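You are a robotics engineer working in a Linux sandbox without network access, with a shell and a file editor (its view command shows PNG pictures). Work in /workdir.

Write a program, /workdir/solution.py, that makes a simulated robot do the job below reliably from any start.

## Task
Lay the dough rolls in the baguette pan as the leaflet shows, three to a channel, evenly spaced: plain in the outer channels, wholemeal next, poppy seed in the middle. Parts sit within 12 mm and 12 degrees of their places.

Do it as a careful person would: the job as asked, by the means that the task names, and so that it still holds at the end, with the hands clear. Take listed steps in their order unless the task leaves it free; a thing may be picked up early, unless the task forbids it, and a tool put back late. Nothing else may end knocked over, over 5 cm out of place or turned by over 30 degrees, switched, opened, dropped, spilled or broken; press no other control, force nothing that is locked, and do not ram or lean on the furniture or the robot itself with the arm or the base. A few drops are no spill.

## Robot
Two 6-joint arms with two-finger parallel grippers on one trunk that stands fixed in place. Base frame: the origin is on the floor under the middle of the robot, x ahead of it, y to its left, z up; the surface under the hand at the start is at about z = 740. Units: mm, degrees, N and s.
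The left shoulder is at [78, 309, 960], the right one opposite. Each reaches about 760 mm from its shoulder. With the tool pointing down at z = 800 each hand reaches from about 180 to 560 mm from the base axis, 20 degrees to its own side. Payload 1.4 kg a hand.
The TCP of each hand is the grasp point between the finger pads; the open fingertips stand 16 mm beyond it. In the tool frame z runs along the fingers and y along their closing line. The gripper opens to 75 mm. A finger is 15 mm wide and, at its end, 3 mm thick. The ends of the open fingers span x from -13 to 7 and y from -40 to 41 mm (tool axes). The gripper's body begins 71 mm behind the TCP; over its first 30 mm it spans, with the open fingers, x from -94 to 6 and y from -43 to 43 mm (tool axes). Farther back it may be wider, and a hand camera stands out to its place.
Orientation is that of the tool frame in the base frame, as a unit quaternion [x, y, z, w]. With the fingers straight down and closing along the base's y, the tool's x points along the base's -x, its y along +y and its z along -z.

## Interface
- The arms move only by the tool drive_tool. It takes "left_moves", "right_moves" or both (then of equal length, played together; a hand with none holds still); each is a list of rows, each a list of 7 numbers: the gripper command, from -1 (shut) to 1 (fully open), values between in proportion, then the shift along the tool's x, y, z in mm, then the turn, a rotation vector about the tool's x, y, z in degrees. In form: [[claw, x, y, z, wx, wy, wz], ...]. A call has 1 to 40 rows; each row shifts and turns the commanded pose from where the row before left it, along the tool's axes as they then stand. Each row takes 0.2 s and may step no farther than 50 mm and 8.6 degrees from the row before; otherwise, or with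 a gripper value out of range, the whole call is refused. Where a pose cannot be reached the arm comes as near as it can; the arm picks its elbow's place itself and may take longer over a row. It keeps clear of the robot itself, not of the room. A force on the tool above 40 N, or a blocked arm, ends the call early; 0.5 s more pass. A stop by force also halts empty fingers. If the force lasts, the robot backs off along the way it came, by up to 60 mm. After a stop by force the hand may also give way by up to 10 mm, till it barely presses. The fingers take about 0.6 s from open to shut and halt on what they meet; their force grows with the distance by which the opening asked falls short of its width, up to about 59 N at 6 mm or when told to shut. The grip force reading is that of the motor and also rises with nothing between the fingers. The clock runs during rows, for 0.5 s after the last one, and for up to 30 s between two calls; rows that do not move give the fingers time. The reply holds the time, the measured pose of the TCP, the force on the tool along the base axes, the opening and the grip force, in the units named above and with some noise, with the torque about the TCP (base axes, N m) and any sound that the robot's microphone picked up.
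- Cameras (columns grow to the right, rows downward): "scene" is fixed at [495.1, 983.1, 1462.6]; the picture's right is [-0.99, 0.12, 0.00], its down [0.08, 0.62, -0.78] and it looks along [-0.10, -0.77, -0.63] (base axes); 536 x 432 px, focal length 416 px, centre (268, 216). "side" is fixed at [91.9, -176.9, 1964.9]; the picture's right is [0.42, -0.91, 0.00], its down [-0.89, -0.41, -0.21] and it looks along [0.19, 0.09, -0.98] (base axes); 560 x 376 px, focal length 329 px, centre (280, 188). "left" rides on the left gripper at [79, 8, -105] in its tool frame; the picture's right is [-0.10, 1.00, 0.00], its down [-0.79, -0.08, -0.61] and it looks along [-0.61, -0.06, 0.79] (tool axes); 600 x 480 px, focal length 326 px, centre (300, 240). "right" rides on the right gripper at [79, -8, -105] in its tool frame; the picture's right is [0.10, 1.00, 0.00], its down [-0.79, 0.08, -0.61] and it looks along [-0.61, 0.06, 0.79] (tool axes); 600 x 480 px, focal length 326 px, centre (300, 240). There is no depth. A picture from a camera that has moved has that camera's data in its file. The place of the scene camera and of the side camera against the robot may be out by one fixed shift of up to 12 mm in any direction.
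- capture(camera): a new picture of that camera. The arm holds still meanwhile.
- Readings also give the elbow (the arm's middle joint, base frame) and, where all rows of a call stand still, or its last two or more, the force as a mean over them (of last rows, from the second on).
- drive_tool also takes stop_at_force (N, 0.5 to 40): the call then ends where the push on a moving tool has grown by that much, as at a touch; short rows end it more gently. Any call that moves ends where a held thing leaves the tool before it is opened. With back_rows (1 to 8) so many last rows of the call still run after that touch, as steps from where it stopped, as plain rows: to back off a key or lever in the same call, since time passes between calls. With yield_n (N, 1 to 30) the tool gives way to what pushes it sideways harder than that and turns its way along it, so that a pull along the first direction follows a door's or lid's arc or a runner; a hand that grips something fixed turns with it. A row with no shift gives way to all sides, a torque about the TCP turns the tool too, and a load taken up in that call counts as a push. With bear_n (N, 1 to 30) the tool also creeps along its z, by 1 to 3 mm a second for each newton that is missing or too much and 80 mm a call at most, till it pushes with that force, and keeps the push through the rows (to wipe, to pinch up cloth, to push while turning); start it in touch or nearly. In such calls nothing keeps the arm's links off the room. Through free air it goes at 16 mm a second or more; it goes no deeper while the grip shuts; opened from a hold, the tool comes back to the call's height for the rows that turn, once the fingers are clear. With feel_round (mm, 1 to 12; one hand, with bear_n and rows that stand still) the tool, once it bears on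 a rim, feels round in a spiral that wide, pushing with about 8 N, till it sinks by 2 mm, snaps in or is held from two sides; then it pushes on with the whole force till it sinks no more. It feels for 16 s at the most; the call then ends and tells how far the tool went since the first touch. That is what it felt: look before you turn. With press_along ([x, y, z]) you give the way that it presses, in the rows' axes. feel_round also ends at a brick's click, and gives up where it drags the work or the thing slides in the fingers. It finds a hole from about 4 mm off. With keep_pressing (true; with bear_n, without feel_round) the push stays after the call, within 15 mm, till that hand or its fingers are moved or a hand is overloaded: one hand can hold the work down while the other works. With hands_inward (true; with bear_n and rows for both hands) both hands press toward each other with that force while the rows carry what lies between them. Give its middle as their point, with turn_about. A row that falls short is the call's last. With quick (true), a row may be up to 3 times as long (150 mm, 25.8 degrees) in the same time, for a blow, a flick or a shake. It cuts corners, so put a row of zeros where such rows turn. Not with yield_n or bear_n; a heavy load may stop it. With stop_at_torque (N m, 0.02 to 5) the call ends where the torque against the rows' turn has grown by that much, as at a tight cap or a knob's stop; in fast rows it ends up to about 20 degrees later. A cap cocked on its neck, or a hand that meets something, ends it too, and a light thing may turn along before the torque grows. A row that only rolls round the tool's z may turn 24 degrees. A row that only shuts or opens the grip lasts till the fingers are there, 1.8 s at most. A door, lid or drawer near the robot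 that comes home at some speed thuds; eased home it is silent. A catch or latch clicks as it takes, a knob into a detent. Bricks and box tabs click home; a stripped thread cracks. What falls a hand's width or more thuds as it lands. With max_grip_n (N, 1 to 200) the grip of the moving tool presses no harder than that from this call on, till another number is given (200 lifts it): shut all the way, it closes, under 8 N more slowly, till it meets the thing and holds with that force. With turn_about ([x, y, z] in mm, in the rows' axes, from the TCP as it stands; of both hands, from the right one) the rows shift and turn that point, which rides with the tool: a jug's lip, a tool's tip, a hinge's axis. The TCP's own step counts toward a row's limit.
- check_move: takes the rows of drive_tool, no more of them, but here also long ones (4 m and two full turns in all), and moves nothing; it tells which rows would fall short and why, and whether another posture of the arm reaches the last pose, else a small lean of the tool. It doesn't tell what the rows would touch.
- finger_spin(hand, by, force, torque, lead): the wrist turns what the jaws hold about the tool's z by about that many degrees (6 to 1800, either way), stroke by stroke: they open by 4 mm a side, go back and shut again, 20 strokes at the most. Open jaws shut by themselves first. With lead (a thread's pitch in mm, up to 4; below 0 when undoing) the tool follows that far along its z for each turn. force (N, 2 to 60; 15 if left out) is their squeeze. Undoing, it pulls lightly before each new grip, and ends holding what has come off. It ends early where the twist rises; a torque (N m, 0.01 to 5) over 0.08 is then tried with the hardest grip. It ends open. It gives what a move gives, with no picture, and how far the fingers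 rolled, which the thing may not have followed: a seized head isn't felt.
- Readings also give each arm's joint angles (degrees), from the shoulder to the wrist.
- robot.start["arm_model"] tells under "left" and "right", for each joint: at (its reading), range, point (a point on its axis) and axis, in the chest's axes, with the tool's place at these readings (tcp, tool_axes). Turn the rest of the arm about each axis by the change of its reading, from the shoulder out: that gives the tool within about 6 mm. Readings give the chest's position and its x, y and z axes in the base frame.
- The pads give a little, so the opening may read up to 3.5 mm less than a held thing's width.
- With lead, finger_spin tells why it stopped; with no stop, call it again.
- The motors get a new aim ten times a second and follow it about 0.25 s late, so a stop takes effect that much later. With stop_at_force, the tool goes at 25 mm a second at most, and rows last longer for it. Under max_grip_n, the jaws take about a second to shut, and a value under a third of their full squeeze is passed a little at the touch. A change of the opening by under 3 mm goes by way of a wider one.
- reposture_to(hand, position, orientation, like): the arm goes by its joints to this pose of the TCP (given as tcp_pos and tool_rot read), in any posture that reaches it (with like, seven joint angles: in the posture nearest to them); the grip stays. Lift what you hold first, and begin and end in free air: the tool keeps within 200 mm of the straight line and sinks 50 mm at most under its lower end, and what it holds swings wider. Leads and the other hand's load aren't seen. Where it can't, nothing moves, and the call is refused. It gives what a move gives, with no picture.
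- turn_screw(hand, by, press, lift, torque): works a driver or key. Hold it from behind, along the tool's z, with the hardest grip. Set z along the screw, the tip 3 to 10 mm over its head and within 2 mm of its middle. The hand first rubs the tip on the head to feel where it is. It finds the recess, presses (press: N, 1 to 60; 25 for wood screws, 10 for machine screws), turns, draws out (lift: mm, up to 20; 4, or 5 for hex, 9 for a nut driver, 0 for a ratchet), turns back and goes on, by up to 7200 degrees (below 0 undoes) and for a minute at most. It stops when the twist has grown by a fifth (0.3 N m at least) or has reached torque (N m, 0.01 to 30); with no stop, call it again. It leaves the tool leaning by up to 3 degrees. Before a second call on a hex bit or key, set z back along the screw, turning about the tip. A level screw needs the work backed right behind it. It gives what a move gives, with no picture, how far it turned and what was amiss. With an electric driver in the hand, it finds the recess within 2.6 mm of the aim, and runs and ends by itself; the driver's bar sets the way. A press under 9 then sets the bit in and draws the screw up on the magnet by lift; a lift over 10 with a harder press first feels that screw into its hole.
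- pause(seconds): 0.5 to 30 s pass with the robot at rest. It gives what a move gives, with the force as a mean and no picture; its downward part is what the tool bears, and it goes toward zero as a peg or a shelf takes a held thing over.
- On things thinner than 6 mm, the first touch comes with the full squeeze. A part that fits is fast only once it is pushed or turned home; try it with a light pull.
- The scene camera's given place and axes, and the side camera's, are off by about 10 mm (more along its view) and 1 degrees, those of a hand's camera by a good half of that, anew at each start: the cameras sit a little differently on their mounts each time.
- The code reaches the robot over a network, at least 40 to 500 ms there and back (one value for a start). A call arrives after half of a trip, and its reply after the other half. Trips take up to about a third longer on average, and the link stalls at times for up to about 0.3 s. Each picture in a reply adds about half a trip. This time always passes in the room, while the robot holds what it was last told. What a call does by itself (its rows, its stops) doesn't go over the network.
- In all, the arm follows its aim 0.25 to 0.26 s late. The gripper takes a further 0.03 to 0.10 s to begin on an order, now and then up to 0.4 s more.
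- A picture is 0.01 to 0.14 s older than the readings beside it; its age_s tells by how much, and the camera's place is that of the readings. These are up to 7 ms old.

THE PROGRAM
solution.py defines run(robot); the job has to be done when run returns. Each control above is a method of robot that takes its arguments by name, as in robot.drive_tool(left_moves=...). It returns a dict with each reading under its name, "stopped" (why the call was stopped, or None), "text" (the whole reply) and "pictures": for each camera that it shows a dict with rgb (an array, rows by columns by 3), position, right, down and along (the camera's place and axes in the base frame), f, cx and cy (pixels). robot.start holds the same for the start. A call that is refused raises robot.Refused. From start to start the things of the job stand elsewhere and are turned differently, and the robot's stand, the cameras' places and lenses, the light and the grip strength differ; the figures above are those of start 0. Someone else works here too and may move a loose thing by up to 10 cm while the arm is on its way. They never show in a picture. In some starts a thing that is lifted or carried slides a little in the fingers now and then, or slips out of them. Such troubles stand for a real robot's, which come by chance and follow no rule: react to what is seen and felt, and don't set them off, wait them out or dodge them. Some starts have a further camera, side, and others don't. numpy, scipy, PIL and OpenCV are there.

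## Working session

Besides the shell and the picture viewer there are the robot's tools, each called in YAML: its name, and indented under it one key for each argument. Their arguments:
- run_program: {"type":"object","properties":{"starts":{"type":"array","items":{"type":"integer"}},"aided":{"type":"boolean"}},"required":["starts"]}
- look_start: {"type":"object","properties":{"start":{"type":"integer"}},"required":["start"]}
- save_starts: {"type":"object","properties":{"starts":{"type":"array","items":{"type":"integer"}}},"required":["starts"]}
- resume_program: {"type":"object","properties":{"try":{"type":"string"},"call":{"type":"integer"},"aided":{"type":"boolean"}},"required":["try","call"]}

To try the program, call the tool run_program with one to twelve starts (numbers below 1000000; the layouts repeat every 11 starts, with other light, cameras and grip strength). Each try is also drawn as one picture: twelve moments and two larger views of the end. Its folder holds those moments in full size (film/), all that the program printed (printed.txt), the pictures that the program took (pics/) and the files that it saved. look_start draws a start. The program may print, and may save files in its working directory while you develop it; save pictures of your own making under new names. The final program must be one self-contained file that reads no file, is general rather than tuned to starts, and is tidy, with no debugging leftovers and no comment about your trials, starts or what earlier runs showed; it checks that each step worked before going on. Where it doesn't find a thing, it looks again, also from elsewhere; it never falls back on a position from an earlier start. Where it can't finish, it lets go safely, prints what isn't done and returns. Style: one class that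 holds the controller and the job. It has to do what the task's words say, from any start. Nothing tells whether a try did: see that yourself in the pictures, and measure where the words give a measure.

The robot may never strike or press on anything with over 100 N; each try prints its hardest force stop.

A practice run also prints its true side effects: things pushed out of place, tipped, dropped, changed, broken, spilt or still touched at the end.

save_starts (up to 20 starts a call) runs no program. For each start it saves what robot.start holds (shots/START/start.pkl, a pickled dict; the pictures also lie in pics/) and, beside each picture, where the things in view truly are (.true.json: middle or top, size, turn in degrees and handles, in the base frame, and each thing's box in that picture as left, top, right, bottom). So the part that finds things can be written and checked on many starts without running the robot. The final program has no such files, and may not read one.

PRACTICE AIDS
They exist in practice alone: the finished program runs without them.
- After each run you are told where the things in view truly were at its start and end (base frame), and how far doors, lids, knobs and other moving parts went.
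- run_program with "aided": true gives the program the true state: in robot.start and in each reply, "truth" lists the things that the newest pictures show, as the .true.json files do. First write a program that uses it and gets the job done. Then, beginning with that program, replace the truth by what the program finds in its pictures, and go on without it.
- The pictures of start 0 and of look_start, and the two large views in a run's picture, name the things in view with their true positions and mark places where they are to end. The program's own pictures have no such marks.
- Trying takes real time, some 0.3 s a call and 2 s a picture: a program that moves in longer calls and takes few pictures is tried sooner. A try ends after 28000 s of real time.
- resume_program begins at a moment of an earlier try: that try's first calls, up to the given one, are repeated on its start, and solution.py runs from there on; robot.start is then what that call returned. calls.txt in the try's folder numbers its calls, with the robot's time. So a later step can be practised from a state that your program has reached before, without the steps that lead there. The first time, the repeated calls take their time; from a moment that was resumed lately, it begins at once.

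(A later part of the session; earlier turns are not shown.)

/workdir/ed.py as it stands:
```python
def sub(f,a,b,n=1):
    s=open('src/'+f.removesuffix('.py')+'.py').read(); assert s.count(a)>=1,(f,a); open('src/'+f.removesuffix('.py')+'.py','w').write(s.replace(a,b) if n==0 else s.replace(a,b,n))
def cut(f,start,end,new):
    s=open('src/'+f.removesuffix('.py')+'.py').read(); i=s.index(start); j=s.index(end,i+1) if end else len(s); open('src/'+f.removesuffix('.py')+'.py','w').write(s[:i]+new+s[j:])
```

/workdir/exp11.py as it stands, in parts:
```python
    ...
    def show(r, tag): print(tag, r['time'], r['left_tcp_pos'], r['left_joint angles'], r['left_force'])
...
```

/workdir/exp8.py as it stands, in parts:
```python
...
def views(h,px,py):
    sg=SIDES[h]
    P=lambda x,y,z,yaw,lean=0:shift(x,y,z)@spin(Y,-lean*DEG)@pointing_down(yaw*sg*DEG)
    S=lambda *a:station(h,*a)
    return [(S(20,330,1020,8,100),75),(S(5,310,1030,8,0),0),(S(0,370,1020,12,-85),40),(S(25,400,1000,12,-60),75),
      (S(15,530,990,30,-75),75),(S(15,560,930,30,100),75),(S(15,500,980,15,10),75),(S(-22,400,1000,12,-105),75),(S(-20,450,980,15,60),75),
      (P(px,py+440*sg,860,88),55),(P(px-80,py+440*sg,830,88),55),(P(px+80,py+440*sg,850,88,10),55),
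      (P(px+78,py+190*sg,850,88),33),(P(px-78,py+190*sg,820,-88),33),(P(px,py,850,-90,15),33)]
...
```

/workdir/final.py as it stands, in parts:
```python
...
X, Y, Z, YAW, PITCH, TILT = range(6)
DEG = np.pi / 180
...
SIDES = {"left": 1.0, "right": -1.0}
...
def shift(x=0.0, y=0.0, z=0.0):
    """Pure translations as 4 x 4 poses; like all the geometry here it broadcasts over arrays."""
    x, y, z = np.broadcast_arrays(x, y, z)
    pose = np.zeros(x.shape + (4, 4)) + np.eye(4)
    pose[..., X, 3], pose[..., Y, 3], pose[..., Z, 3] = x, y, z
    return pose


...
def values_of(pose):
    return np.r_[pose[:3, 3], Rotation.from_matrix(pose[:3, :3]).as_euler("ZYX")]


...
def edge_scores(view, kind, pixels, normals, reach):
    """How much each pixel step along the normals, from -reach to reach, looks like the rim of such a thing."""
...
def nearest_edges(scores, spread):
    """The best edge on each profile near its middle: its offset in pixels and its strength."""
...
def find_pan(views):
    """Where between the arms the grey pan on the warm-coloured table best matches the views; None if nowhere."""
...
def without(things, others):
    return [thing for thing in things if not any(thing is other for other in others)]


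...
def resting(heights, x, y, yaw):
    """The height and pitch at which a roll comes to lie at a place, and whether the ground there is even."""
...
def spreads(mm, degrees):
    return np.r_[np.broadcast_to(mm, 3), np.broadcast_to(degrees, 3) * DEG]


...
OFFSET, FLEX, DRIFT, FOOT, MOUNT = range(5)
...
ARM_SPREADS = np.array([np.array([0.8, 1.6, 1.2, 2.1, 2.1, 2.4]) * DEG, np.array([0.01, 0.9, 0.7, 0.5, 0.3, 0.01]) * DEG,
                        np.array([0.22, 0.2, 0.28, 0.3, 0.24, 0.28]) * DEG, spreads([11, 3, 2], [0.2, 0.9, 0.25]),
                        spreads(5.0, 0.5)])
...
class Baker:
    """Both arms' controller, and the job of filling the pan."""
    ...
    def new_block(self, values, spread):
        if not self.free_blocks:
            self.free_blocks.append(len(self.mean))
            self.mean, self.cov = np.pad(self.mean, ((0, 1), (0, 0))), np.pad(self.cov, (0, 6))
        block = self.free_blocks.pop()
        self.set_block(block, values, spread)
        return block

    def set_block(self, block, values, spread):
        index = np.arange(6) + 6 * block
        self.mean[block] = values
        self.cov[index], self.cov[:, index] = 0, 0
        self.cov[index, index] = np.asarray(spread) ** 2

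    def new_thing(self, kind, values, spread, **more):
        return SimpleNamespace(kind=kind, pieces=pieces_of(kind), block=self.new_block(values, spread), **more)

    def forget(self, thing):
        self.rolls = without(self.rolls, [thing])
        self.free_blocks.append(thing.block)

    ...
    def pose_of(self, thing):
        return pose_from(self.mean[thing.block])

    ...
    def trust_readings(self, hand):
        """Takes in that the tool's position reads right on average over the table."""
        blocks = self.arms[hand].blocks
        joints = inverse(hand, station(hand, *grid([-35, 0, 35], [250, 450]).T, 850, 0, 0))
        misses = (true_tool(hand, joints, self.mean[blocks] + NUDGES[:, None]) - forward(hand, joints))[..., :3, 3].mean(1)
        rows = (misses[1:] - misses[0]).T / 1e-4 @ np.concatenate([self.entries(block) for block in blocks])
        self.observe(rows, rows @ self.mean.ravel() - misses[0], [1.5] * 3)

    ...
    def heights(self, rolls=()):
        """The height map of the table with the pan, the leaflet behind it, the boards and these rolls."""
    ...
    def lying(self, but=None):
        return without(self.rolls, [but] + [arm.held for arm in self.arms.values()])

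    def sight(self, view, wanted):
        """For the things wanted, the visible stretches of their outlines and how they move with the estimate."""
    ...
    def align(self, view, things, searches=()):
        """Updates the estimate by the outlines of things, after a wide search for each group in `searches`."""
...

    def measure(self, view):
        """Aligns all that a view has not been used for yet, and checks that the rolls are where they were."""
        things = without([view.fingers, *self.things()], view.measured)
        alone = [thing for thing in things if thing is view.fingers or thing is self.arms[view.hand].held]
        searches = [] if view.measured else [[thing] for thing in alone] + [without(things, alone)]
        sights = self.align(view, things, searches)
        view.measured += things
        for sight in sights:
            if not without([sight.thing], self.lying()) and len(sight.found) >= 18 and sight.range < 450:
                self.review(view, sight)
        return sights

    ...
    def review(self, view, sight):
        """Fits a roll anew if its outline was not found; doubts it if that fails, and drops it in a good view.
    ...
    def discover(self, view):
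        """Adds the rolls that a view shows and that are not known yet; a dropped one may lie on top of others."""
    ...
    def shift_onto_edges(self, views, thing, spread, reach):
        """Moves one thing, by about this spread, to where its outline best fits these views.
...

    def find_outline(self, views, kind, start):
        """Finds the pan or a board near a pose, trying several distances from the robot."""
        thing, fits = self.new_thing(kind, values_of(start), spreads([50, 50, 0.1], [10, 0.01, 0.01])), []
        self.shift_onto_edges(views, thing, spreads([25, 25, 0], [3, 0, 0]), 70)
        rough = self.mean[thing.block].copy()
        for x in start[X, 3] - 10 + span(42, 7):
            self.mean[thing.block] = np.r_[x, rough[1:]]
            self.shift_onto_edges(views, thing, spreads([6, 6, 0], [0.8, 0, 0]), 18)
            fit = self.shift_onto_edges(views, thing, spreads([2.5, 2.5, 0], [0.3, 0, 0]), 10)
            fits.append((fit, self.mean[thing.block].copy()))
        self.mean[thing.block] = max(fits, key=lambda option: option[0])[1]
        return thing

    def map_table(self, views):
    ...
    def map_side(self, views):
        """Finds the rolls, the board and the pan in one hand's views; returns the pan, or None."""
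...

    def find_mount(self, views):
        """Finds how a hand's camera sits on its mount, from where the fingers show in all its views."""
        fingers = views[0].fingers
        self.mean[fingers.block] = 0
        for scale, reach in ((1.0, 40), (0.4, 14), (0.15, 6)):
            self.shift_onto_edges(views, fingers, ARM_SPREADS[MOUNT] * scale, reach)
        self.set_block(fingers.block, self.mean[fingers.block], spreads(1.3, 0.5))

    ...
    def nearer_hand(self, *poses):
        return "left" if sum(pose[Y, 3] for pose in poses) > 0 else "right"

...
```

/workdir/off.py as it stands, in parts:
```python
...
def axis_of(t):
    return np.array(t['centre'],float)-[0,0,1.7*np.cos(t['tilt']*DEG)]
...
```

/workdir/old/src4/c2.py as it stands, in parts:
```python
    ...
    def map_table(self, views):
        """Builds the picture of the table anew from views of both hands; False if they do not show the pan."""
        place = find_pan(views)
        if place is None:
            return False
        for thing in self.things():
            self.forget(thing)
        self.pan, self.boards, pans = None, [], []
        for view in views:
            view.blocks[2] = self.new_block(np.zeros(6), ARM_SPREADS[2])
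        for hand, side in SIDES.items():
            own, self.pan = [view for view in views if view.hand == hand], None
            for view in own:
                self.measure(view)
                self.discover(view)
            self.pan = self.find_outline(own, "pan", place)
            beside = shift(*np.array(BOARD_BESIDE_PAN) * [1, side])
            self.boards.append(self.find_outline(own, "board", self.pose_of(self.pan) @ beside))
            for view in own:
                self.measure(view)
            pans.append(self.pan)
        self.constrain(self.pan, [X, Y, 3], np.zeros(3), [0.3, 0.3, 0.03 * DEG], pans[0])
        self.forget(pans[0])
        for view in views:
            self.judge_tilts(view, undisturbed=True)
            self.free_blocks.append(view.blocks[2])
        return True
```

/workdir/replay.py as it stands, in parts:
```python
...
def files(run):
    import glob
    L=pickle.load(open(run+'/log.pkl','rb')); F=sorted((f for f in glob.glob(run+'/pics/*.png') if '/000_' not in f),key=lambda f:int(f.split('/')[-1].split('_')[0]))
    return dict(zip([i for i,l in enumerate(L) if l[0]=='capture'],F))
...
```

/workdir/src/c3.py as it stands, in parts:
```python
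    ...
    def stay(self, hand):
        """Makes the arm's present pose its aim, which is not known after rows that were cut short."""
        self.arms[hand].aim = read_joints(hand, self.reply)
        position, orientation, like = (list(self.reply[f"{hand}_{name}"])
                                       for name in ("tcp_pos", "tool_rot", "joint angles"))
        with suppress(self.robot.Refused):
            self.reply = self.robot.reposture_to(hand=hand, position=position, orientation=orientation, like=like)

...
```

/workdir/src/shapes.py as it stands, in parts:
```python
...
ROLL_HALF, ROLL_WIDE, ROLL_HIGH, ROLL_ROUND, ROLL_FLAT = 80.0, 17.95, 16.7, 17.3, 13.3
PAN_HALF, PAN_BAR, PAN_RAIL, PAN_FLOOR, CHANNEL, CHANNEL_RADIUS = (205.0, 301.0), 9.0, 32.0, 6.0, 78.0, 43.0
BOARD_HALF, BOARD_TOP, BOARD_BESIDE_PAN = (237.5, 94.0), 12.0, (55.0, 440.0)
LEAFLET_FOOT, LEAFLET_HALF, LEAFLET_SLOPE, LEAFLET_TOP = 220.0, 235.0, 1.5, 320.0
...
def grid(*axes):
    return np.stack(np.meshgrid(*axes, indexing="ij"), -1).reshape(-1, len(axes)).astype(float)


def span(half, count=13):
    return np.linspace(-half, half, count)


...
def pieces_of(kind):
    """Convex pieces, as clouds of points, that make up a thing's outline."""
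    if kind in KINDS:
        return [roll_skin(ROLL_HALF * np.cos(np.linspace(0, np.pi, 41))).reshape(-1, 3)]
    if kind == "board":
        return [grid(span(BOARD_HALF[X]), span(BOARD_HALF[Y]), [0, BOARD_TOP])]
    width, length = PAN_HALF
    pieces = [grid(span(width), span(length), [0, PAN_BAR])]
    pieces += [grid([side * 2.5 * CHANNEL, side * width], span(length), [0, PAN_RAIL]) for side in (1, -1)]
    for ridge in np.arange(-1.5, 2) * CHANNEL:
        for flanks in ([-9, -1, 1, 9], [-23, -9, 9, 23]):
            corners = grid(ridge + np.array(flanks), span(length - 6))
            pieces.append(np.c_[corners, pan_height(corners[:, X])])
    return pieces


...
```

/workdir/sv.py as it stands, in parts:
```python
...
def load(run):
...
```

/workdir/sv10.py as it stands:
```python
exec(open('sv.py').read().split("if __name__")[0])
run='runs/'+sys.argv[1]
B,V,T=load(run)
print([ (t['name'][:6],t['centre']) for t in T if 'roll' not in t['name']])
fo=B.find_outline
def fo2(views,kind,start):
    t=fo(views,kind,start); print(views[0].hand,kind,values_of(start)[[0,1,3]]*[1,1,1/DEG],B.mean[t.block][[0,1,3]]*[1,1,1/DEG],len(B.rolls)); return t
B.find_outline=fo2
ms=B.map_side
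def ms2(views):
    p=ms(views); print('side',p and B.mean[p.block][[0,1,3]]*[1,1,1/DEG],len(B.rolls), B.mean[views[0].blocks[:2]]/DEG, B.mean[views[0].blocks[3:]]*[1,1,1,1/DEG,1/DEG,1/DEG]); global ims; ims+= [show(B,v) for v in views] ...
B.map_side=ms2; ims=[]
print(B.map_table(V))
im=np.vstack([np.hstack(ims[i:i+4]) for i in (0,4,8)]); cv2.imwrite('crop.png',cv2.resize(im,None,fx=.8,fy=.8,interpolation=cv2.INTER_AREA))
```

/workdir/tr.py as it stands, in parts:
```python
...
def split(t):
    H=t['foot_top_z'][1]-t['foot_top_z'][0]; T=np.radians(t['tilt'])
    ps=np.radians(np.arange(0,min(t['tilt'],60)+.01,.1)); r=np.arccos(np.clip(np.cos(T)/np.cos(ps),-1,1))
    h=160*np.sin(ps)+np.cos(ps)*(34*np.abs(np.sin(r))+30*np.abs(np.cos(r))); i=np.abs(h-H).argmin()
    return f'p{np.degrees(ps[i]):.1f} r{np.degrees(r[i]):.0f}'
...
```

```bash
cd /workdir && cat sv.py; time python3 sv10.py 033_start0; grep "look l" runs/033_start0/trace.txt | grep -o "pa[0-9]*" | tr '\n' ' '; echo;  grep "look r" runs/033_start0/trace.txt | grep -o "pa[0-9]*" | tr '\n' ' '
```

```text
exec(open('off.py').read())
from replay import files
from multiprocessing import Pool
def load(run):
    L=pickle.load(open(run+'/log.pkl','rb')); B=Baker(SimpleNamespace(start=L[0][2])); C=[]; F=None
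    for i,(n,k,r) in enumerate(L):
        if 'left_tcp_pos' in r: rep=r
        if n=='capture' and k['camera'] in SIDES: C.append((i,k['camera'],rep,r['pictures'][k['camera']]))
    V=[]
    for h in SIDES:
        for *s,gap in STATIONS:
            q=inverse(h,station(h,*s)); i,_,rep,p=min((c for c in C[:40] if c[1]==h),key=lambda c:np.abs(read_joints(h,c[2])-q).max())
            if p['rgb'] is None: F=F or files(run); p=dict(p,rgb=cv2.imread(F[i])[...,::-1].copy())
            B.reply=rep; V.append(B.view_from(h,p))
    T={}
    for l in L[:C[min(len(C),12 if F else 30)-1][0]+1]:
        for t in l[2].get('truth',[]) or []: T[t['name'],*np.round(np.array(t['centre'])/15)]=t
    return B,V,list(T.values())
def one(run):
    B,V,T=load(run); PP=[]; c=B.observe; B.observe=lambda r,v,s:(len(s)==3 and s[0]==.3 and PP.append(f"{(r@B.mean.ravel())*[1,1,1/DEG]}"),c(r,v,s)); ok=B.map_table(V); R=[t for t in T if 'roll' in t['name']]; E=[]; false=[]; got=set(); col=[]
    for r in B.rolls:
        m=B.mean[r.block]; j=min(range(len(R)),key=lambda j:np.linalg.norm(axis_of(R[j])-m[:3])); e=m[:3]-axis_of(R[j])
        if np.linalg.norm(e)>30 or kind_of(R[j])!=r.kind: false.append((r.kind[:2],m[:2].round()))
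        else: got.add(j); E.append((e,R[j],wrapped(m[3]-R[j]['yaw']*DEG,np.pi)/DEG,m))
    A=np.array([[1,0,-(t['centre'][1])/1e3] if a==0 else [0,1,t['centre'][0]/1e3] for e,t,_,_ in E for a in (0,1)]); b=np.array([e[a] for e,_,_,_ in E for a in (0,1)])
    res=(b-A@np.linalg.lstsq(A,b,rcond=None)[0]).reshape(-1,2)
    fb=[];fw=[];fp=[]
    for v in V:
        for s in B.sight(v,B.things()):
            m,st=nearest_edges(edge_scores(v,s.thing.kind,s.pixels,s.normals,7),1.5); f=((np.abs(m)<1.5)&(st>.45))
            if s.thing.kind=='pan': fp+=list(f)
            if s.thing.kind=='board': fb+=list(f)
            if s.thing.kind=='wholemeal' and s.range<450: fw+=list(f)
            if s.thing.kind in KINDS and s.range<450:
                pixels, visible = in_sight(v, carry(B.pose_of(s.thing), grid(span(52, 53), span(6, 7), [0])).reshape(53, 7, 3)); rings = sample(v.rgb, pixels)[visible.all(1)]
                if len(rings)>=15: col.append((KINDS.index(s.thing.kind),*np.median(rings,axis=(0,1)),np.median(v.rgb[v.hand_mask>0]),np.median(v.rgb)))
    out=[f"{t['centre'][0]:.0f},{t['centre'][1]:.0f}:{r.round()}y{y:.0f}" for r,(e,t,y,m) in zip(res,E) if np.linalg.norm(r)>4 or abs(y)>4]
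    return f"{run[5:]} n{len(B.rolls)} {PP[:1]} gauge{np.linalg.lstsq(A,b,rcond=None)[0]@np.array([[1,0,0],[0,1,0],[0,.4,.0573]])} rms{np.sqrt((res**2).mean()):.1f} pan{B.mean[B.pan.block,:2]-[t for t in T if 'pan' in t['name']][0]['centre'][:2]}{B.mean[B.pan.block,3]/DEG:.1f} {np.mean(fp):.2f} board{np.mean(fb):.2f} wh{np.mean(fw):.2f} false{false} missing{[(t['name'][:2],*map(int,t['centre'][:2])) for j,t in enumerate(R) if j not in got]} off{out}",col
if __name__=='__main__':
    runs=sorted(glob.glob('runs/014*'))+['runs/016_start4','runs/018_start0','runs/018_start5']+sys.argv[1:]; C=[]
    with Pool(2) as p:
        for t,c in p.imap(one,runs): print(t,flush=True); C+=c
    pickle.dump(C,open('col.pkl','wb'))
[('five c', [380.0, -5.0, 757.0])]
left pan [400.  -5.   3.] [376.   -4.1  -0.2] 8
left board [432.3 435.7  -0.2] [442.1 424.9   3. ] 8
side [380.7 -16.3   0.3] 8 [[ 0.6  0.7 -0.5  1.2  2.8  1.8]
 [ 0.   0.5  0.3  1.  -0.7  0. ]] [[ 2.6  2.3 -0.1  0.  -1.2  0.2]
 [-3.5 -2.3 -1.5  0.5  0.5 -0. ]]
right pan [395.   5.   0.] [383.4  -2.4  -0.4] 15
right board [ 435.5 -442.8   -0.4] [ 430.4 -433.9   -4.3] 15
side [383.4  -5.    0.1] 15 [[ 0.3  0.1 -0.1 -0.3  1.4  2.3]
 [ 0.   0.4  0.5  0.8 -0.7  0. ]] [[-0.2  0.8  0.3  0.  -0.6 -0.1]
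 [ 0.6 -1.1 11.8  0.1  0.1 -0. ]]
True
pa94 pa50 pa100 pa70 pa52 pa25 pa57 pa27 pa59 pa65 pa0 pa0 pa31 pa81 pa29 pa0 pa15 pa38 pa90 pa32 pa29 pa61 pa88 pa41 pa61 pa50 pa91 pa0 pa23 pa69 pa0 pa94 pa14 pa54 pa0 pa0 pa5 pa6 pa6 pa0 pa80 pa75 pa50 pa26 pa52 pa44 pa50 pa79 pa63 pa61 pa43 pa100 pa0 pa31 pa100 pa63 pa100 pa100 pa100 pa100 pa53 pa61 pa47 pa100 pa43 pa60 pa26 pa41 pa20 pa33 pa100 pa100 pa12 pa19 pa5 pa35 pa16 pa97 pa61 pa100 pa100 pa100 pa100 pa5 pa23 pa95 pa52 
pa81 pa83 pa68 pa58 pa77 pa87 pa83 pa69 pa43 pa58 pa59 pa58 pa62 pa100 pa94 pa83 pa85 pa100 pa94 pa70 pa67 pa80 pa96 pa52 pa55 pa64 pa57 pa29 pa81 pa97 
real	0m17.945s
user	0m17.661s
sys	0m0.288s
```

```bash
cd /workdir && cat > sv11.py <<'E'
exec(open('sv.py').read().split("if __name__")[0])
run='runs/'+sys.argv[1]; hand=sys.argv[2]
B,V,T=load(run); V=[v for v in V if v.hand==hand]
for view in V: view.blocks[DRIFT] = B.new_block(np.zeros(6), ARM_SPREADS[DRIFT])
ims=[]
def rep(tag):
    print(tag,B.mean[B.pan.block][[0,1,3]]*[1,1,1/DEG],[B.mean[r.block,:2].round().tolist() for r in B.rolls[:3]])
so=B.start_over
def so2(views,things):
    rep('before'); ims.extend(show(B,v) for v in views); so(views,things); rep('after'); ims.extend(show(B,v) for v in views)
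B.start_over=so2
me=B.measure
def me2(v):
    S=me(v)
    if B.pan: rep('   measure '+str([(s.thing.kind[:2],len(s.found),round(s.found.mean(),2)) for s in S if s.thing.kind in('pan','board')]))
    return S
B.measure=me2
B.map_side(V)
sel=[int(a) for a in sys.argv[3:]] or [1,2,3]
cv2.imwrite('crop.png',np.vstack([np.hstack([ims[i+k] for i in sel]) for k in (0,6)]))
E
python3 sv11.py 033_start0 left 1 2 3
```

```text
   measure [('pa', 30, np.float64(0.77)), ('bo', 71, np.float64(0.79))] [375.  -1.   0.] [[239.0, 415.0], [591.0, 434.0], [356.0, 423.0]]
   measure [('pa', 32, np.float64(0.97)), ('bo', 34, np.float64(0.32))] [376.7  -3.5  -0. ] [[239.0, 414.0], [591.0, 433.0], [356.0, 422.0]]
   measure [('pa', 34, np.float64(0.71)), ('bo', 21, np.float64(0.29))] [377.3  -4.5  -0. ] [[239.0, 413.0], [590.0, 432.0], [356.0, 422.0]]
   measure [('pa', 35, np.float64(0.94)), ('bo', 53, np.float64(0.34))] [377.5  -5.    0. ] [[238.0, 413.0], [590.0, 432.0], [355.0, 422.0]]
   measure [('bo', 43, np.float64(0.79))] [378.   -4.5   0.1] [[238.0, 414.0], [590.0, 433.0], [355.0, 422.0]]
   measure [('pa', 20, np.float64(0.8)), ('bo', 27, np.float64(1.0))] [377.8  -4.4   0. ] [[238.0, 414.0], [590.0, 433.0], [356.0, 422.0]]
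before [377.8  -4.4   0. ] [[238.0, 414.0], [590.0, 433.0], [356.0, 422.0]]
   measure [('pa', 29, np.float64(0.76)), ('bo', 71, np.float64(0.94))] [381.5  -5.4  -0.1] [[238.0, 414.0], [590.0, 431.0], [355.0, 421.0]]
   measure [('pa', 32, np.float64(0.72)), ('bo', 33, np.float64(0.76))] [382.   -5.   -0.1] [[238.0, 414.0], [590.0, 432.0], [355.0, 422.0]]
   measure [('pa', 33, np.float64(0.73)), ('bo', 21, np.float64(0.95))] [382.2  -4.7  -0.1] [[238.0, 414.0], [590.0, 432.0], [355.0, 422.0]]
   measure [('pa', 35, np.float64(0.69)), ('bo', 52, np.float64(1.0))] [381.3  -4.1  -0.1] [[238.0, 414.0], [589.0, 432.0], [355.0, 422.0]]
   measure [('bo', 43, np.float64(1.0))] [381.3  -4.   -0. ] [[238.0, 414.0], [589.0, 433.0], [355.0, 423.0]]
   measure [('pa', 20, np.float64(0.55)), ('bo', 27, np.float64(1.0))] [380.7  -4.1  -0.2] [[238.0, 415.0], [589.0, 432.0], [355.0, 423.0]]
after [380.7  -4.1  -0.2] [[238.0, 415.0], [589.0, 432.0], [355.0, 423.0]]
```

View /workdir/crop.png

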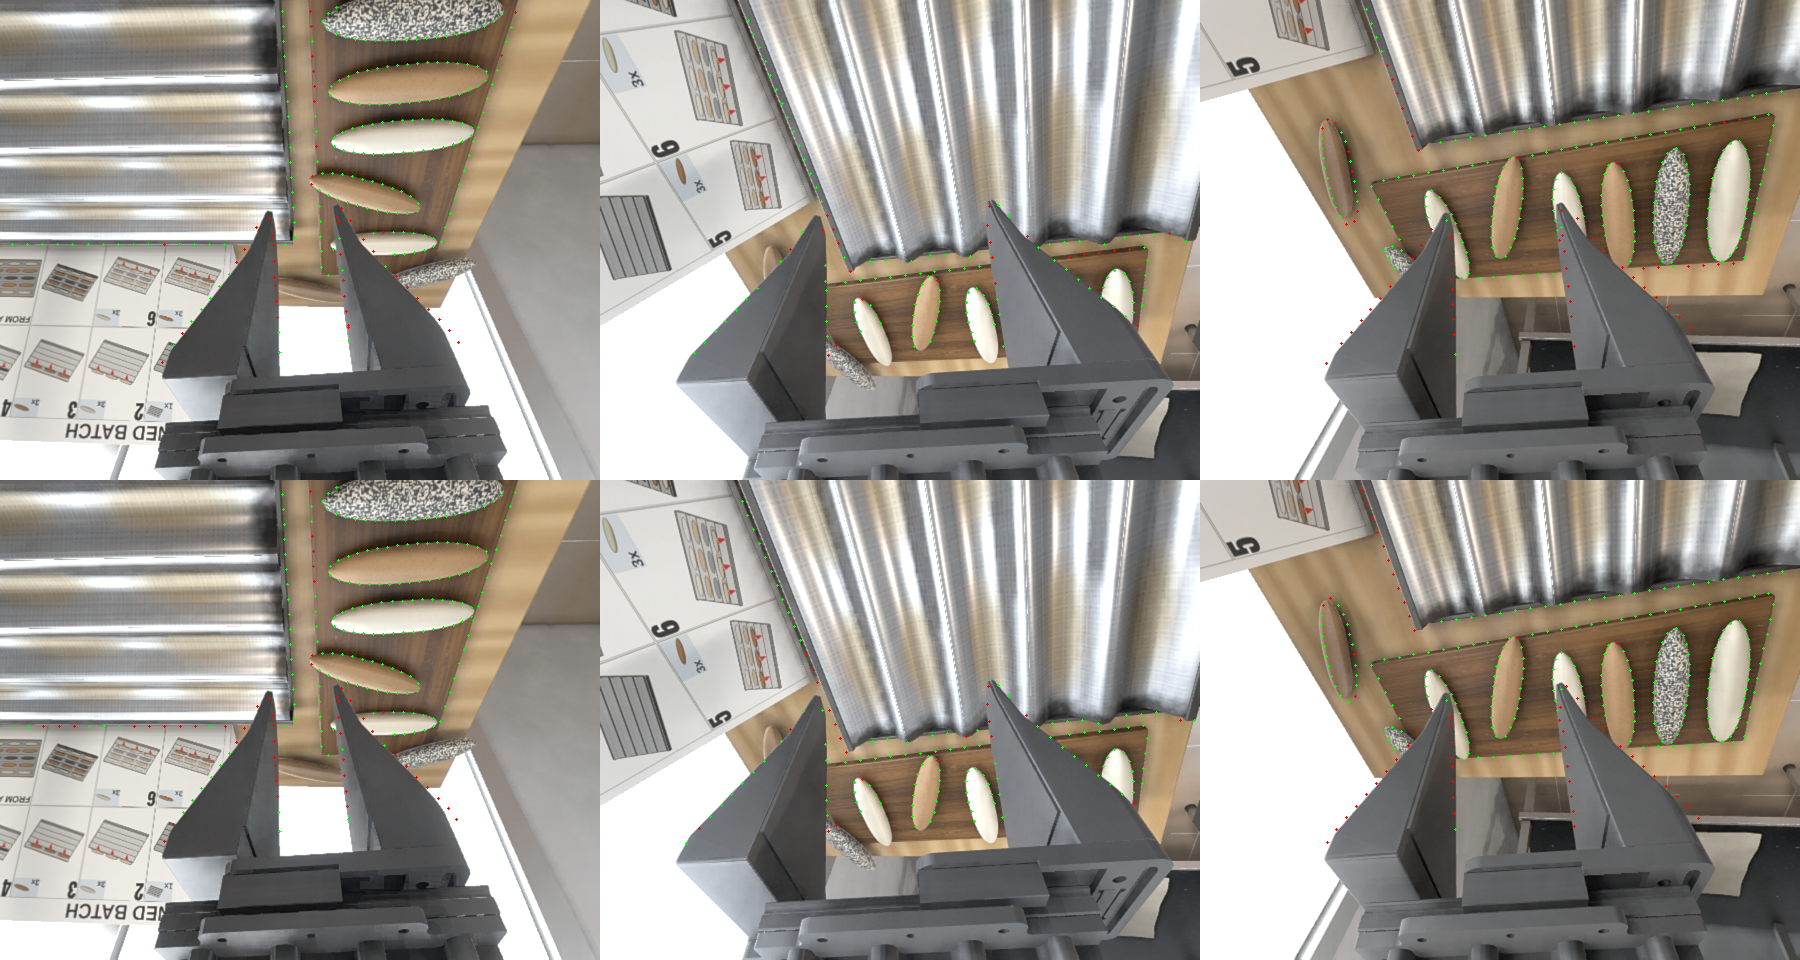

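```bash
cd /workdir && ls runs | tr '\n' ' '; cat > sb.py <<'E'
exec(open('sv.py').read().split("if __name__")[0])
import copy
if len(sys.argv)>2 and sys.argv[2].endswith('.py'): exec(open(sys.argv[2]).read())
RUNS=[r for r in sorted(glob.glob('runs/0[23]*')) if r[5:8]>='023' and os.path.exists(r+'/log.pkl') and len(glob.glob(r+'/pics/*.png'))>=12 and not r.endswith('resume')]
def one(a):
    run,hand,seed=a
    try: B,V,T=load(run)
    except Exception as e: return None
    V=[v for v in V if v.hand==hand]; B.rng=np.random.default_rng(seed)
    for view in V: view.blocks[DRIFT] = B.new_block(np.zeros(6), ARM_SPREADS[DRIFT])
    t0=time.process_time(); pan=B.map_side(V); took=time.process_time()-t0
    if not pan: return run,hand,seed,None
    R=[t for t in T if 'roll' in t['name']]; P=[];Q=[]
    for r in B.rolls:
        m=B.mean[r.block]; t=min(R,key=lambda t:np.linalg.norm(axis_of(t)-m[:3]))
        if np.linalg.norm(axis_of(t)-m[:3])<30 and m[X]<640: P.append(m[:2]); Q.append(axis_of(t)[:2])
    P,Q=np.array(P),np.array(Q); pc,qc=P.mean(0),Q.mean(0); a=(P-pc)@[1,1j]; b=(Q-qc)@[1,1j]; rot=(b*a.conj()).sum(); rot/=abs(rot)
    end=(B.pose_of(pan)@[0,SIDES[hand]*250,0,1])[:2]; e=((end-pc)@[1,1j])*rot+qc@[1,1j]-(np.array([t for t in T if 'pan' in t['name']][0]['centre'][:2])+[0,SIDES[hand]*250])@[1,1j]
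    f=[]
    for v in V:
        for s in B.sight(v,[pan]):
            m,st=nearest_edges(edge_scores(v,s.thing.kind,s.pixels,s.normals,7),1.5); f+=list((np.abs(m)<1.5)&(st>.45))
    return run,hand,seed,(e.real,e.imag*SIDES[hand],(B.mean[pan.block,YAW]+np.angle(rot))/DEG,np.mean(f),np.sqrt((abs(a*rot-b)**2).mean()),len(B.rolls),took)
if __name__=='__main__':
    seen=set(); runs=[]
    for r in RUNS[::-1]:
        k=r.split('_')[1]
        if k not in seen: seen.add(k); runs.append(r)
    jobs=[(r,h,s) for r in runs for h in SIDES for s in range(int(sys.argv[1]))]
    with Pool(2) as p: out=[o for o in p.map(one,jobs,chunksize=1) if o]
    print('failed',[o[:3] for o in out if not o[3]]); out=[o for o in out if o[3]]; A=np.array([o[3] for o in out])
    np.set_printoptions(precision=2); print(len(runs),'mean',A.mean(0),'sd',A.std(0))
    for o in out:
        if max(abs(o[3][0]),abs(o[3][1]))>2.7 or o[3][3]<.6 or abs(o[3][2])>1: print(o[0][5:],o[1],o[2],np.array(o[3]))
E
time python3 sb.py 2
```

```text
002_start0 003_start0 004_start0 005_start7 006_start7 007_start7 008_start7 009_start7 011_start7 012_start3 013_start3 014_start0 014_start1 014_start10 014_start2 014_start3 014_start5 014_start6 014_start8 014_start9 015_start4 016_start4 017_start0 018_start0 018_start5 019_start3 019_start6 020_start1 021_start1 021_start3 022_start3 023_start1 023_start3 024_start3 025_start12 025_start17 025_start19 025_start21 026_start0 027_start2 027_start5 028_start13 028_start16 029_start23 029_start24 029_start26 029_start28 029_start29 029_start32 030_start0 030_start2 030_start4 030_start5 030_start8 031_start0 031_start1 031_start10 031_start5 031_start7 031_start8 032_start1 032_start10 032_start6 032_start8 033_start0 033_start2 033_start3 033_start4 033_start7 034_start14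 034_start25 034_start3 034_start36 failed []
25 mean [-0.56  0.23 -0.11  0.81  0.6   6.84  7.73] sd [3.13 0.8  0.26 0.12 0.29 0.7  1.31]
034_start36 left 0 [-3.59  0.11 -0.24  0.79  0.57  7.    8.64]
034_start36 left 1 [-3.72  0.34 -0.13  0.79  0.63  7.    8.65]
034_start25 left 0 [19.43 -5.55 -1.83  0.31  1.14  6.    8.55]
034_start25 left 1 [-5.62 -1.22 -0.36  0.76  1.92  6.    8.67]
034_start25 right 0 [ 9.61 -0.07 -0.27  0.67  0.31  7.    6.89]
034_start14 left 0 [-2.87  0.63 -0.12  0.51  1.24  7.    6.07]
034_start14 left 1 [-3.09  0.47 -0.2   0.51  1.23  7.    8.03]
032_start6 right 1 [-3.49  0.48 -0.04  0.83  0.68  6.    6.01]
031_start5 right 1 [ 1.12 -0.07 -0.2   0.58  0.39  9.    7.31]
029_start29 left 0 [-3.73  0.55 -0.11  0.9   0.53  7.    8.5 ]
029_start29 left 1 [-3.75  0.55 -0.1   0.89  0.55  7.    5.98]
029_start28 right 0 [-3.29 -0.68 -0.19  0.7   0.59  6.    6.6 ]
029_start24 right 0 [ 2.94  0.6  -0.06  0.72  0.37  7.    6.81]
029_start24 right 1 [ 3.05  0.64 -0.09  0.72  0.38  7.    6.14]
029_start23 right 0 [-5.12  1.66 -0.45  0.91  0.98  6.    9.3 ]
028_start16 right 0 [ 2.83  0.68 -0.08  0.69  0.75  7.    7.15]
028_start16 right 1 [ 2.91  0.68 -0.06  0.7   0.71  7.    9.54]
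028_start13 left 0 [-2.94  0.78  0.02  0.82  0.71  7.    6.75]
028_start13 left 1 [-3.17  0.9   0.05  0.83  0.77  7.    9.01]
028_start13 right 0 [2.91 0.14 0.07 0.73 0.36 7.   6.85]
028_start13 right 1 [2.93 0.12 0.07 0.73 0.36 7.   7.04]
025_start17 left 0 [4.76 0.72 0.2  0.81 0.81 7.   9.38]
025_start17 left 1 [4.76 0.82 0.18 0.8  0.86 7.   6.5 ]
025_start12 right 0 [-6.66  1.75 -0.61  0.93  1.44  8.    8.62]
025_start12 right 1 [-6.69  1.8  -0.57  0.92  1.4   6.    8.58]
real	6m51.701s
user	13m27.693s
sys	0m3.607s
```

```bash
cd /workdir && cat > var2.py <<'E'
def map_side(self, views):
        self.pan, hand = None, views[0].hand
        self.find_mount(views)
        for view in views:
            self.measure(view)
            self.discover(view)
        place = find_pan(views)
        if place is not None:
            self.pan = self.find_outline(views, "pan", place)
            beside = shift(*np.array(BOARD_BESIDE_PAN) * [1, SIDES[hand]])
            self.boards[hand] = self.find_outline(views, "board", self.pose_of(self.pan) @ beside)
            self.leaflet = self.pose_of(self.pan) @ shift(LEAFLET_FOOT)
            for view in views:
                self.measure(view)
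            self.start_over(views, [self.pan, self.boards[hand]])
            old = self.pan; self.pan = None
            self.pan = self.find_outline(views, "pan", self.pose_of(old) @ shift(10))
            self.forget(old)
            self.set_block(self.pan.block, self.mean[self.pan.block], spreads([2.5, 2.5, 0.1], [0.5, 0.01, 0.01]))
            for view in views:
                self.measure(view)
        return self.pan
def measure(self, view, skip=()):
        things = without([view.fingers, *self.things()], [*view.measured, *skip])
        alone = [thing for thing in things if thing is view.fingers or thing is self.arms[view.hand].held]
        searches = [] if view.measured else [[thing] for thing in alone] + [without(things, alone)]
        sights = self.align(view, things, searches)
        view.measured += things
        for sight in sights:
            if not without([sight.thing], self.lying()) and len(sight.found) >= 18 and sight.range < 450:
                self.review(view, sight)
        return sights
def start_over(self, views, things):
        for view in views:
            view.measured = []
            for part in (OFFSET, FLEX, DRIFT, FOOT):
                self.set_block(view.blocks[part], self.mean[view.blocks[part]] * (part != DRIFT), ARM_SPREADS[part])
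        self.trust_readings(views[0].hand)
        for thing in things:
            self.set_block(thing.block, self.mean[thing.block], spreads([12, 12, 0.1], [2, 0.01, 0.01]))
        for roll in self.rolls:
            if self.nearer_hand(self.pose_of(roll)) == views[0].hand:
                x, y, _, yaw, _, _ = self.mean[roll.block]
                z, pitch, _ = resting(self.heights(), x, y, yaw)
                self.set_block(roll.block, [x, y, z, yaw, pitch, 0], spreads([10, 10, 3], [3, 4, 0.01]))
        for view in views:
            self.measure(view, [self.pan])
Baker.map_side=map_side; Baker.measure=measure; Baker.start_over=start_over
E
time python3 sb.py 2 var2.py
```

```text
failed []
25 mean [-1.35  0.27 -0.08  0.81  0.6   6.84  8.45] sd [1.67 0.58 0.2  0.1  0.28 0.7  1.09]
034_start36 left 0 [-3.24 -0.03 -0.3   0.78  0.58  7.    9.01]
034_start36 left 1 [-3.53  0.27 -0.17  0.79  0.64  7.    7.59]
034_start25 left 1 [-4.27 -1.6  -0.45  0.75  1.6   6.    6.59]
034_start14 left 0 [-3.23  0.74 -0.15  0.52  1.29  7.    9.19]
034_start14 left 1 [-3.29  0.76 -0.12  0.54  1.27  7.    6.68]
033_start0 left 0 [-3.2   0.22  0.12  0.84  0.51  8.    8.15]
032_start6 right 0 [-3.07  0.19 -0.05  0.82  0.71  6.    9.42]
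032_start6 right 1 [-3.58  0.47 -0.05  0.68  0.72  6.    6.81]
029_start29 left 0 [-3.44  0.51 -0.14  0.91  0.54  7.    8.7 ]
029_start29 left 1 [-3.42  0.49 -0.12  0.91  0.55  7.    7.87]
029_start23 right 0 [-4.75  1.57 -0.4   0.93  0.92  6.    7.62]
028_start13 left 0 [-2.84  0.76  0.02  0.83  0.72  7.    7.85]
028_start13 left 1 [-3.16  0.85  0.01  0.83  0.77  7.    8.39]
025_start19 left 0 [-2.99 -0.04 -0.15  0.93  0.3   7.    8.35]
025_start12 right 0 [-6.34  1.71 -0.54  0.9   1.36  8.    8.47]
025_start12 right 1 [-6.51  1.76 -0.51  0.9   1.35  6.    9.71]
real	7m28.080s
user	14m38.692s
sys	0m3.215s
```

```bash
cd /workdir && python3 sv11.py 034_start25 left 1 2 3 | cut -c1-150
```

```text
   measure [('pa', 27, np.float64(0.81)), ('bo', 26, np.float64(1.0))] [329.3  42.4  -1. ] [[334.0, 515.0], [275.0, 512.0], [449.0, 521.0]]
   measure [('pa', 33, np.float64(0.42)), ('bo', 29, np.float64(1.0))] [328.   41.7  -1. ] [[333.0, 515.0], [274.0, 512.0], [448.0, 520.0]]
   measure [('pa', 32, np.float64(0.72)), ('bo', 13, np.float64(0.85))] [328.4  41.4  -0.8] [[333.0, 515.0], [274.0, 512.0], [448.0, 520.0]]
   measure [('pa', 31, np.float64(0.32)), ('bo', 31, np.float64(0.87))] [327.5  42.   -0.9] [[333.0, 515.0], [274.0, 512.0], [448.0, 520.0]]
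   measure [('bo', 45, np.float64(0.82))] [327.4  42.1  -0.9] [[333.0, 515.0], [274.0, 512.0], [448.0, 520.0]]
   measure [('pa', 19, np.float64(0.11)), ('bo', 19, np.float64(0.11))] [327.5  42.1  -0.9] [[333.0, 515.0], [274.0, 513.0], [448.0, 520.0]]
before [327.5  42.1  -0.9] [[333.0, 515.0], [274.0, 513.0], [448.0, 520.0]]
   measure [('pa', 35, np.float64(0.23)), ('bo', 29, np.float64(0.9))] [327.3  40.   -2.3] [[335.0, 515.0], [277.0, 512.0], [450.0, 519.0]]
   measure [('pa', 33, np.float64(0.21)), ('bo', 27, np.float64(1.0))] [330.7  39.7  -2.7] [[335.0, 516.0], [276.0, 513.0], [449.0, 519.0]]
   measure [('pa', 29, np.float64(0.34)), ('bo', 12, np.float64(0.83))] [333.8  39.5  -2.7] [[335.0, 515.0], [276.0, 512.0], [450.0, 519.0]]
   measure [('pa', 30, np.float64(0.3)), ('bo', 33, np.float64(0.88))] [335.   39.7  -2.8] [[335.0, 516.0], [276.0, 513.0], [449.0, 519.0]]
   measure [('bo', 44, np.float64(0.98))] [335.6  39.   -2.6] [[334.0, 515.0], [275.0, 512.0], [448.0, 518.0]]
   measure [('pa', 21, np.float64(0.19)), ('bo', 18, np.float64(1.0))] [336.6  38.9  -2.4] [[334.0, 515.0], [275.0, 512.0], [447.0, 519.0]]
after [336.6  38.9  -2.4] [[334.0, 515.0], [275.0, 512.0], [447.0, 519.0]]
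```

View /workdir/crop.png

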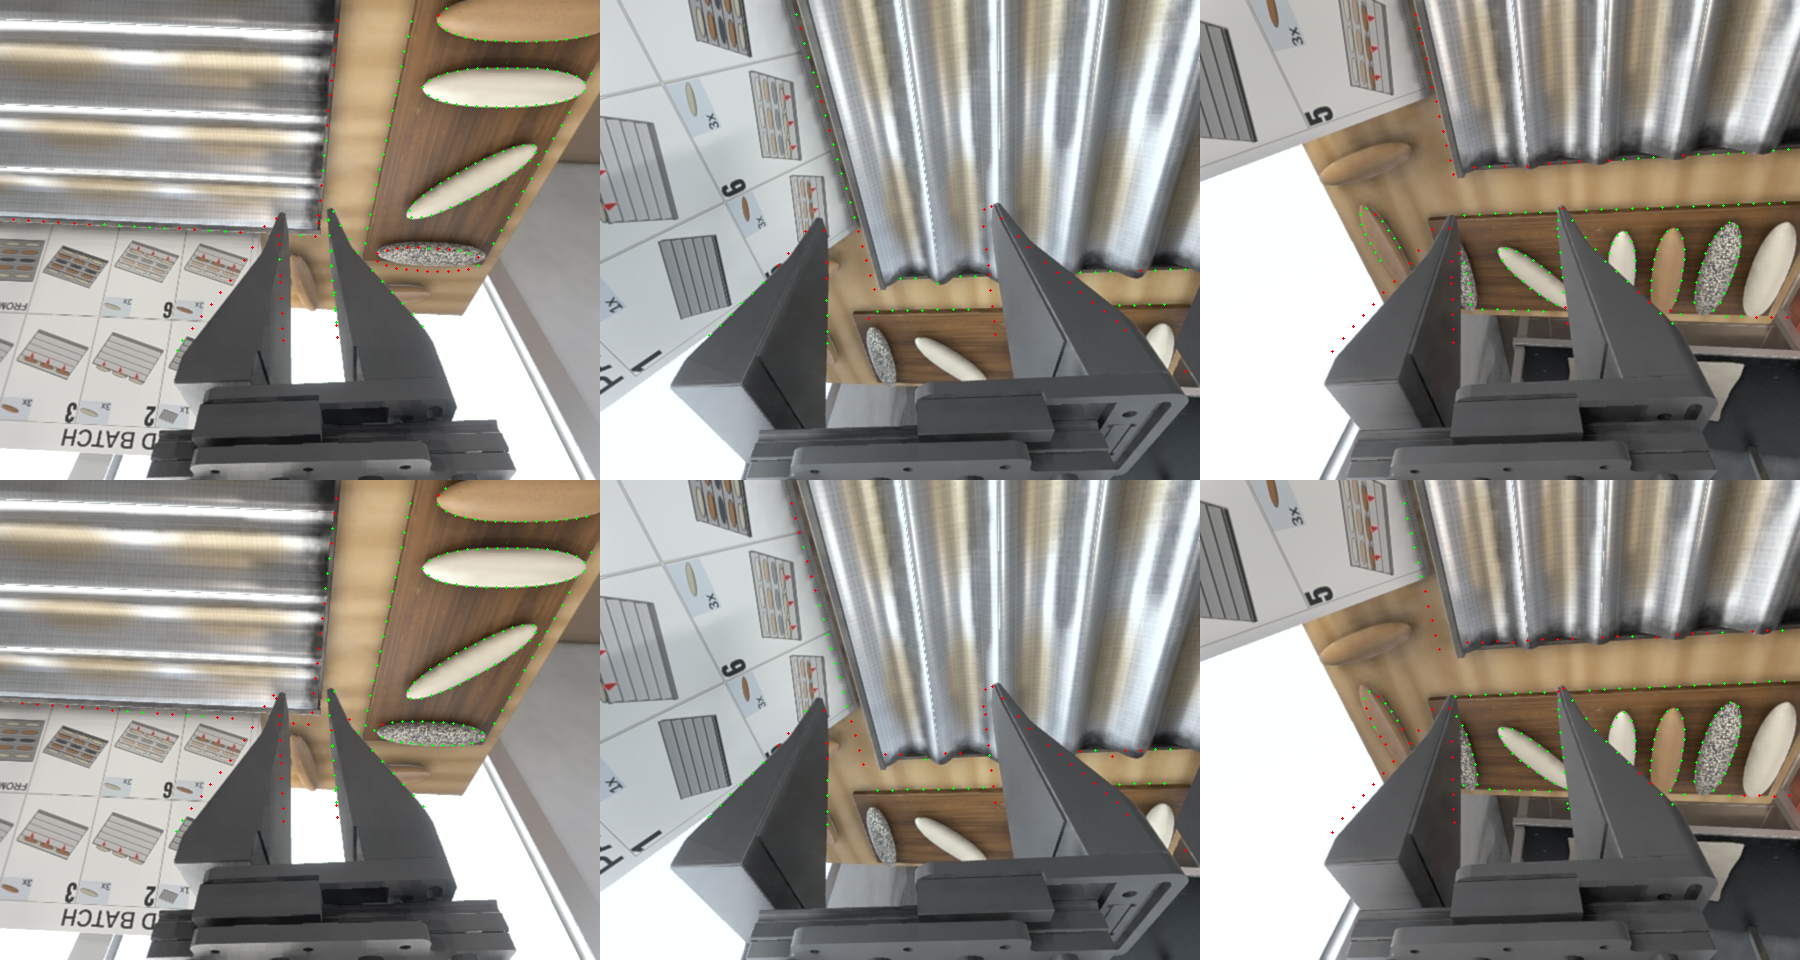

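```bash
cd /workdir && cat > e40.py <<'E'
from ed import *
sub('c2','''    def measure(self, view):
        """Aligns all that a view has not been used for yet, and checks that the rolls are where they were."""
        things = without([view.fingers, *self.things()], view.measured)''','''    def measure(self, view, but=None):
        """Aligns all that a view has not been used for yet, and checks that the rolls are where they were."""
        things = without([view.fingers, *self.things()], [*view.measured, but])''')
cut('c2','    def find_outline(','        self.shift_onto_edges(views, thing, spreads([25','''    def find_outline(self, views, thing):
        """Finds the pan or a board near where it is thought to be, trying several distances from the robot."""
        start, fits = self.mean[thing.block].copy(), []
''')
sub('c2','''        for x in start[X, 3] - 10 + span(42, 7):''','''        for x in start[X] + span(42, 7):''')
sub('c2','''        self.mean[thing.block] = max(fits, key=lambda option: option[0])[1]
        return thing
''','''        self.set_block(thing.block, max(fits, key=lambda option: option[0])[1], spreads([5, 5, 0.1], [1, 0.01, 0.01]))
''')
cut('c2','        if place is not None:\n            self.pan = self.find_outline','    def find_mount','''        if place is None:
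            return None
        self.pan = self.new_thing("pan", values_of(shift(-10) @ place), 1)
        self.find_outline(views, self.pan)
        beside = self.pose_of(self.pan) @ shift(*np.array(BOARD_BESIDE_PAN) * [1, SIDES[hand]])
        self.boards[hand] = self.new_thing("board", values_of(beside), 1)
        self.find_outline(views, self.boards[hand])
        self.leaflet = self.pose_of(self.pan) @ shift(LEAFLET_FOOT)
        for view in views:
            self.measure(view)
        self.start_over(views)
        return self.pan

''')
sub('shapes','(237.5, 94.0), 12.0, (55.0, 440.0)','(237.5, 94.0), 12.0, (45.0, 440.0)')
cut('c2','    def start_over(','        for roll in self.rolls:\n            if self.nearer_hand','''    def start_over(self, views):
        """Aligns one hand's views once more, so that a wrong first match in one of them does not stay.

        The pan comes last and is found in all views at once, as a single one may take other lines for its rim."""
        hand = views[0].hand
        for view in views:
            view.measured = []
            for part in (OFFSET, FLEX, DRIFT, FOOT):
                self.set_block(view.blocks[part], self.mean[view.blocks[part]] * (part != DRIFT), ARM_SPREADS[part])
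        self.trust_readings(hand)
        board = self.boards[hand].block
        self.set_block(board, self.mean[board], spreads([12, 12, 0.1], [2, 0.01, 0.01]))
''')
sub('c2','''            if self.nearer_hand(self.pose_of(roll)) == views[0].hand:''','''            if self.nearer_hand(self.pose_of(roll)) == hand:''')
sub('c2','''spreads([10, 10, 3], [3, 4, 0.01]))
        for view in views:
            self.measure(view)
''','''spreads([10, 10, 3], [3, 4, 0.01]))
        for view in views:
            self.measure(view, but=self.pan)
        self.find_outline(views, self.pan)
        for view in views:
            self.measure(view)
''')
sub('shapes','''    pieces = [grid(span(width), span(length), [0, PAN_BAR])]
    pieces += [grid([side * 2.5 * CHANNEL, side * width]''','''    pieces = [grid(span(width), span(length), [0, PAN_BAR])]
    pieces += [grid([side * 2.5 * CHANNEL, side * width]''')
sub('shapes','(205.0, 301.0)','(204.0, 301.0)')
E
python3 e40.py; for s in 3 14 25 36; do grep -o "look . n[0-9]* \[fi[0-9]*" runs/034_start$s/trace.txt | sed 's/look //;s/n[0-9]* \[//' | tr '\n' ' '; echo; done; for r in runs/03[1-3]*; do echo -n "$r "; for h in l r; do grep -o "look $h n[0-9]* \[fi[0-9]*" $r/trace.txt | sed 's/.*fi//' | awk '{s+=$1;n++} END {if(n) printf "%.0f ", s/n}'; done; echo; done
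```

```text
l fi89 l fi80 l fi84 r fi84 r fi93 
l fi79 l fi81 l fi74 r fi90 r fi80 
l fi0 l fi23 l fi42 r fi49 r fi56 
l fi67 l fi76 l fi79 r fi73 r fi93 
runs/031_start0 79 80 
runs/031_start1 47 82 
runs/031_start10 83 85 
runs/031_start5 86 87 
runs/031_start7 43 48 
runs/031_start8 86 87 
runs/032_start1 86 86 
runs/032_start10 86 81 
runs/032_start6 87 91 
runs/032_start8 86 88 
runs/033_start0 85 79 
runs/033_start2 83 87 
runs/033_start3 100 
runs/033_start4 88 88 
runs/033_start7 86 51 
```

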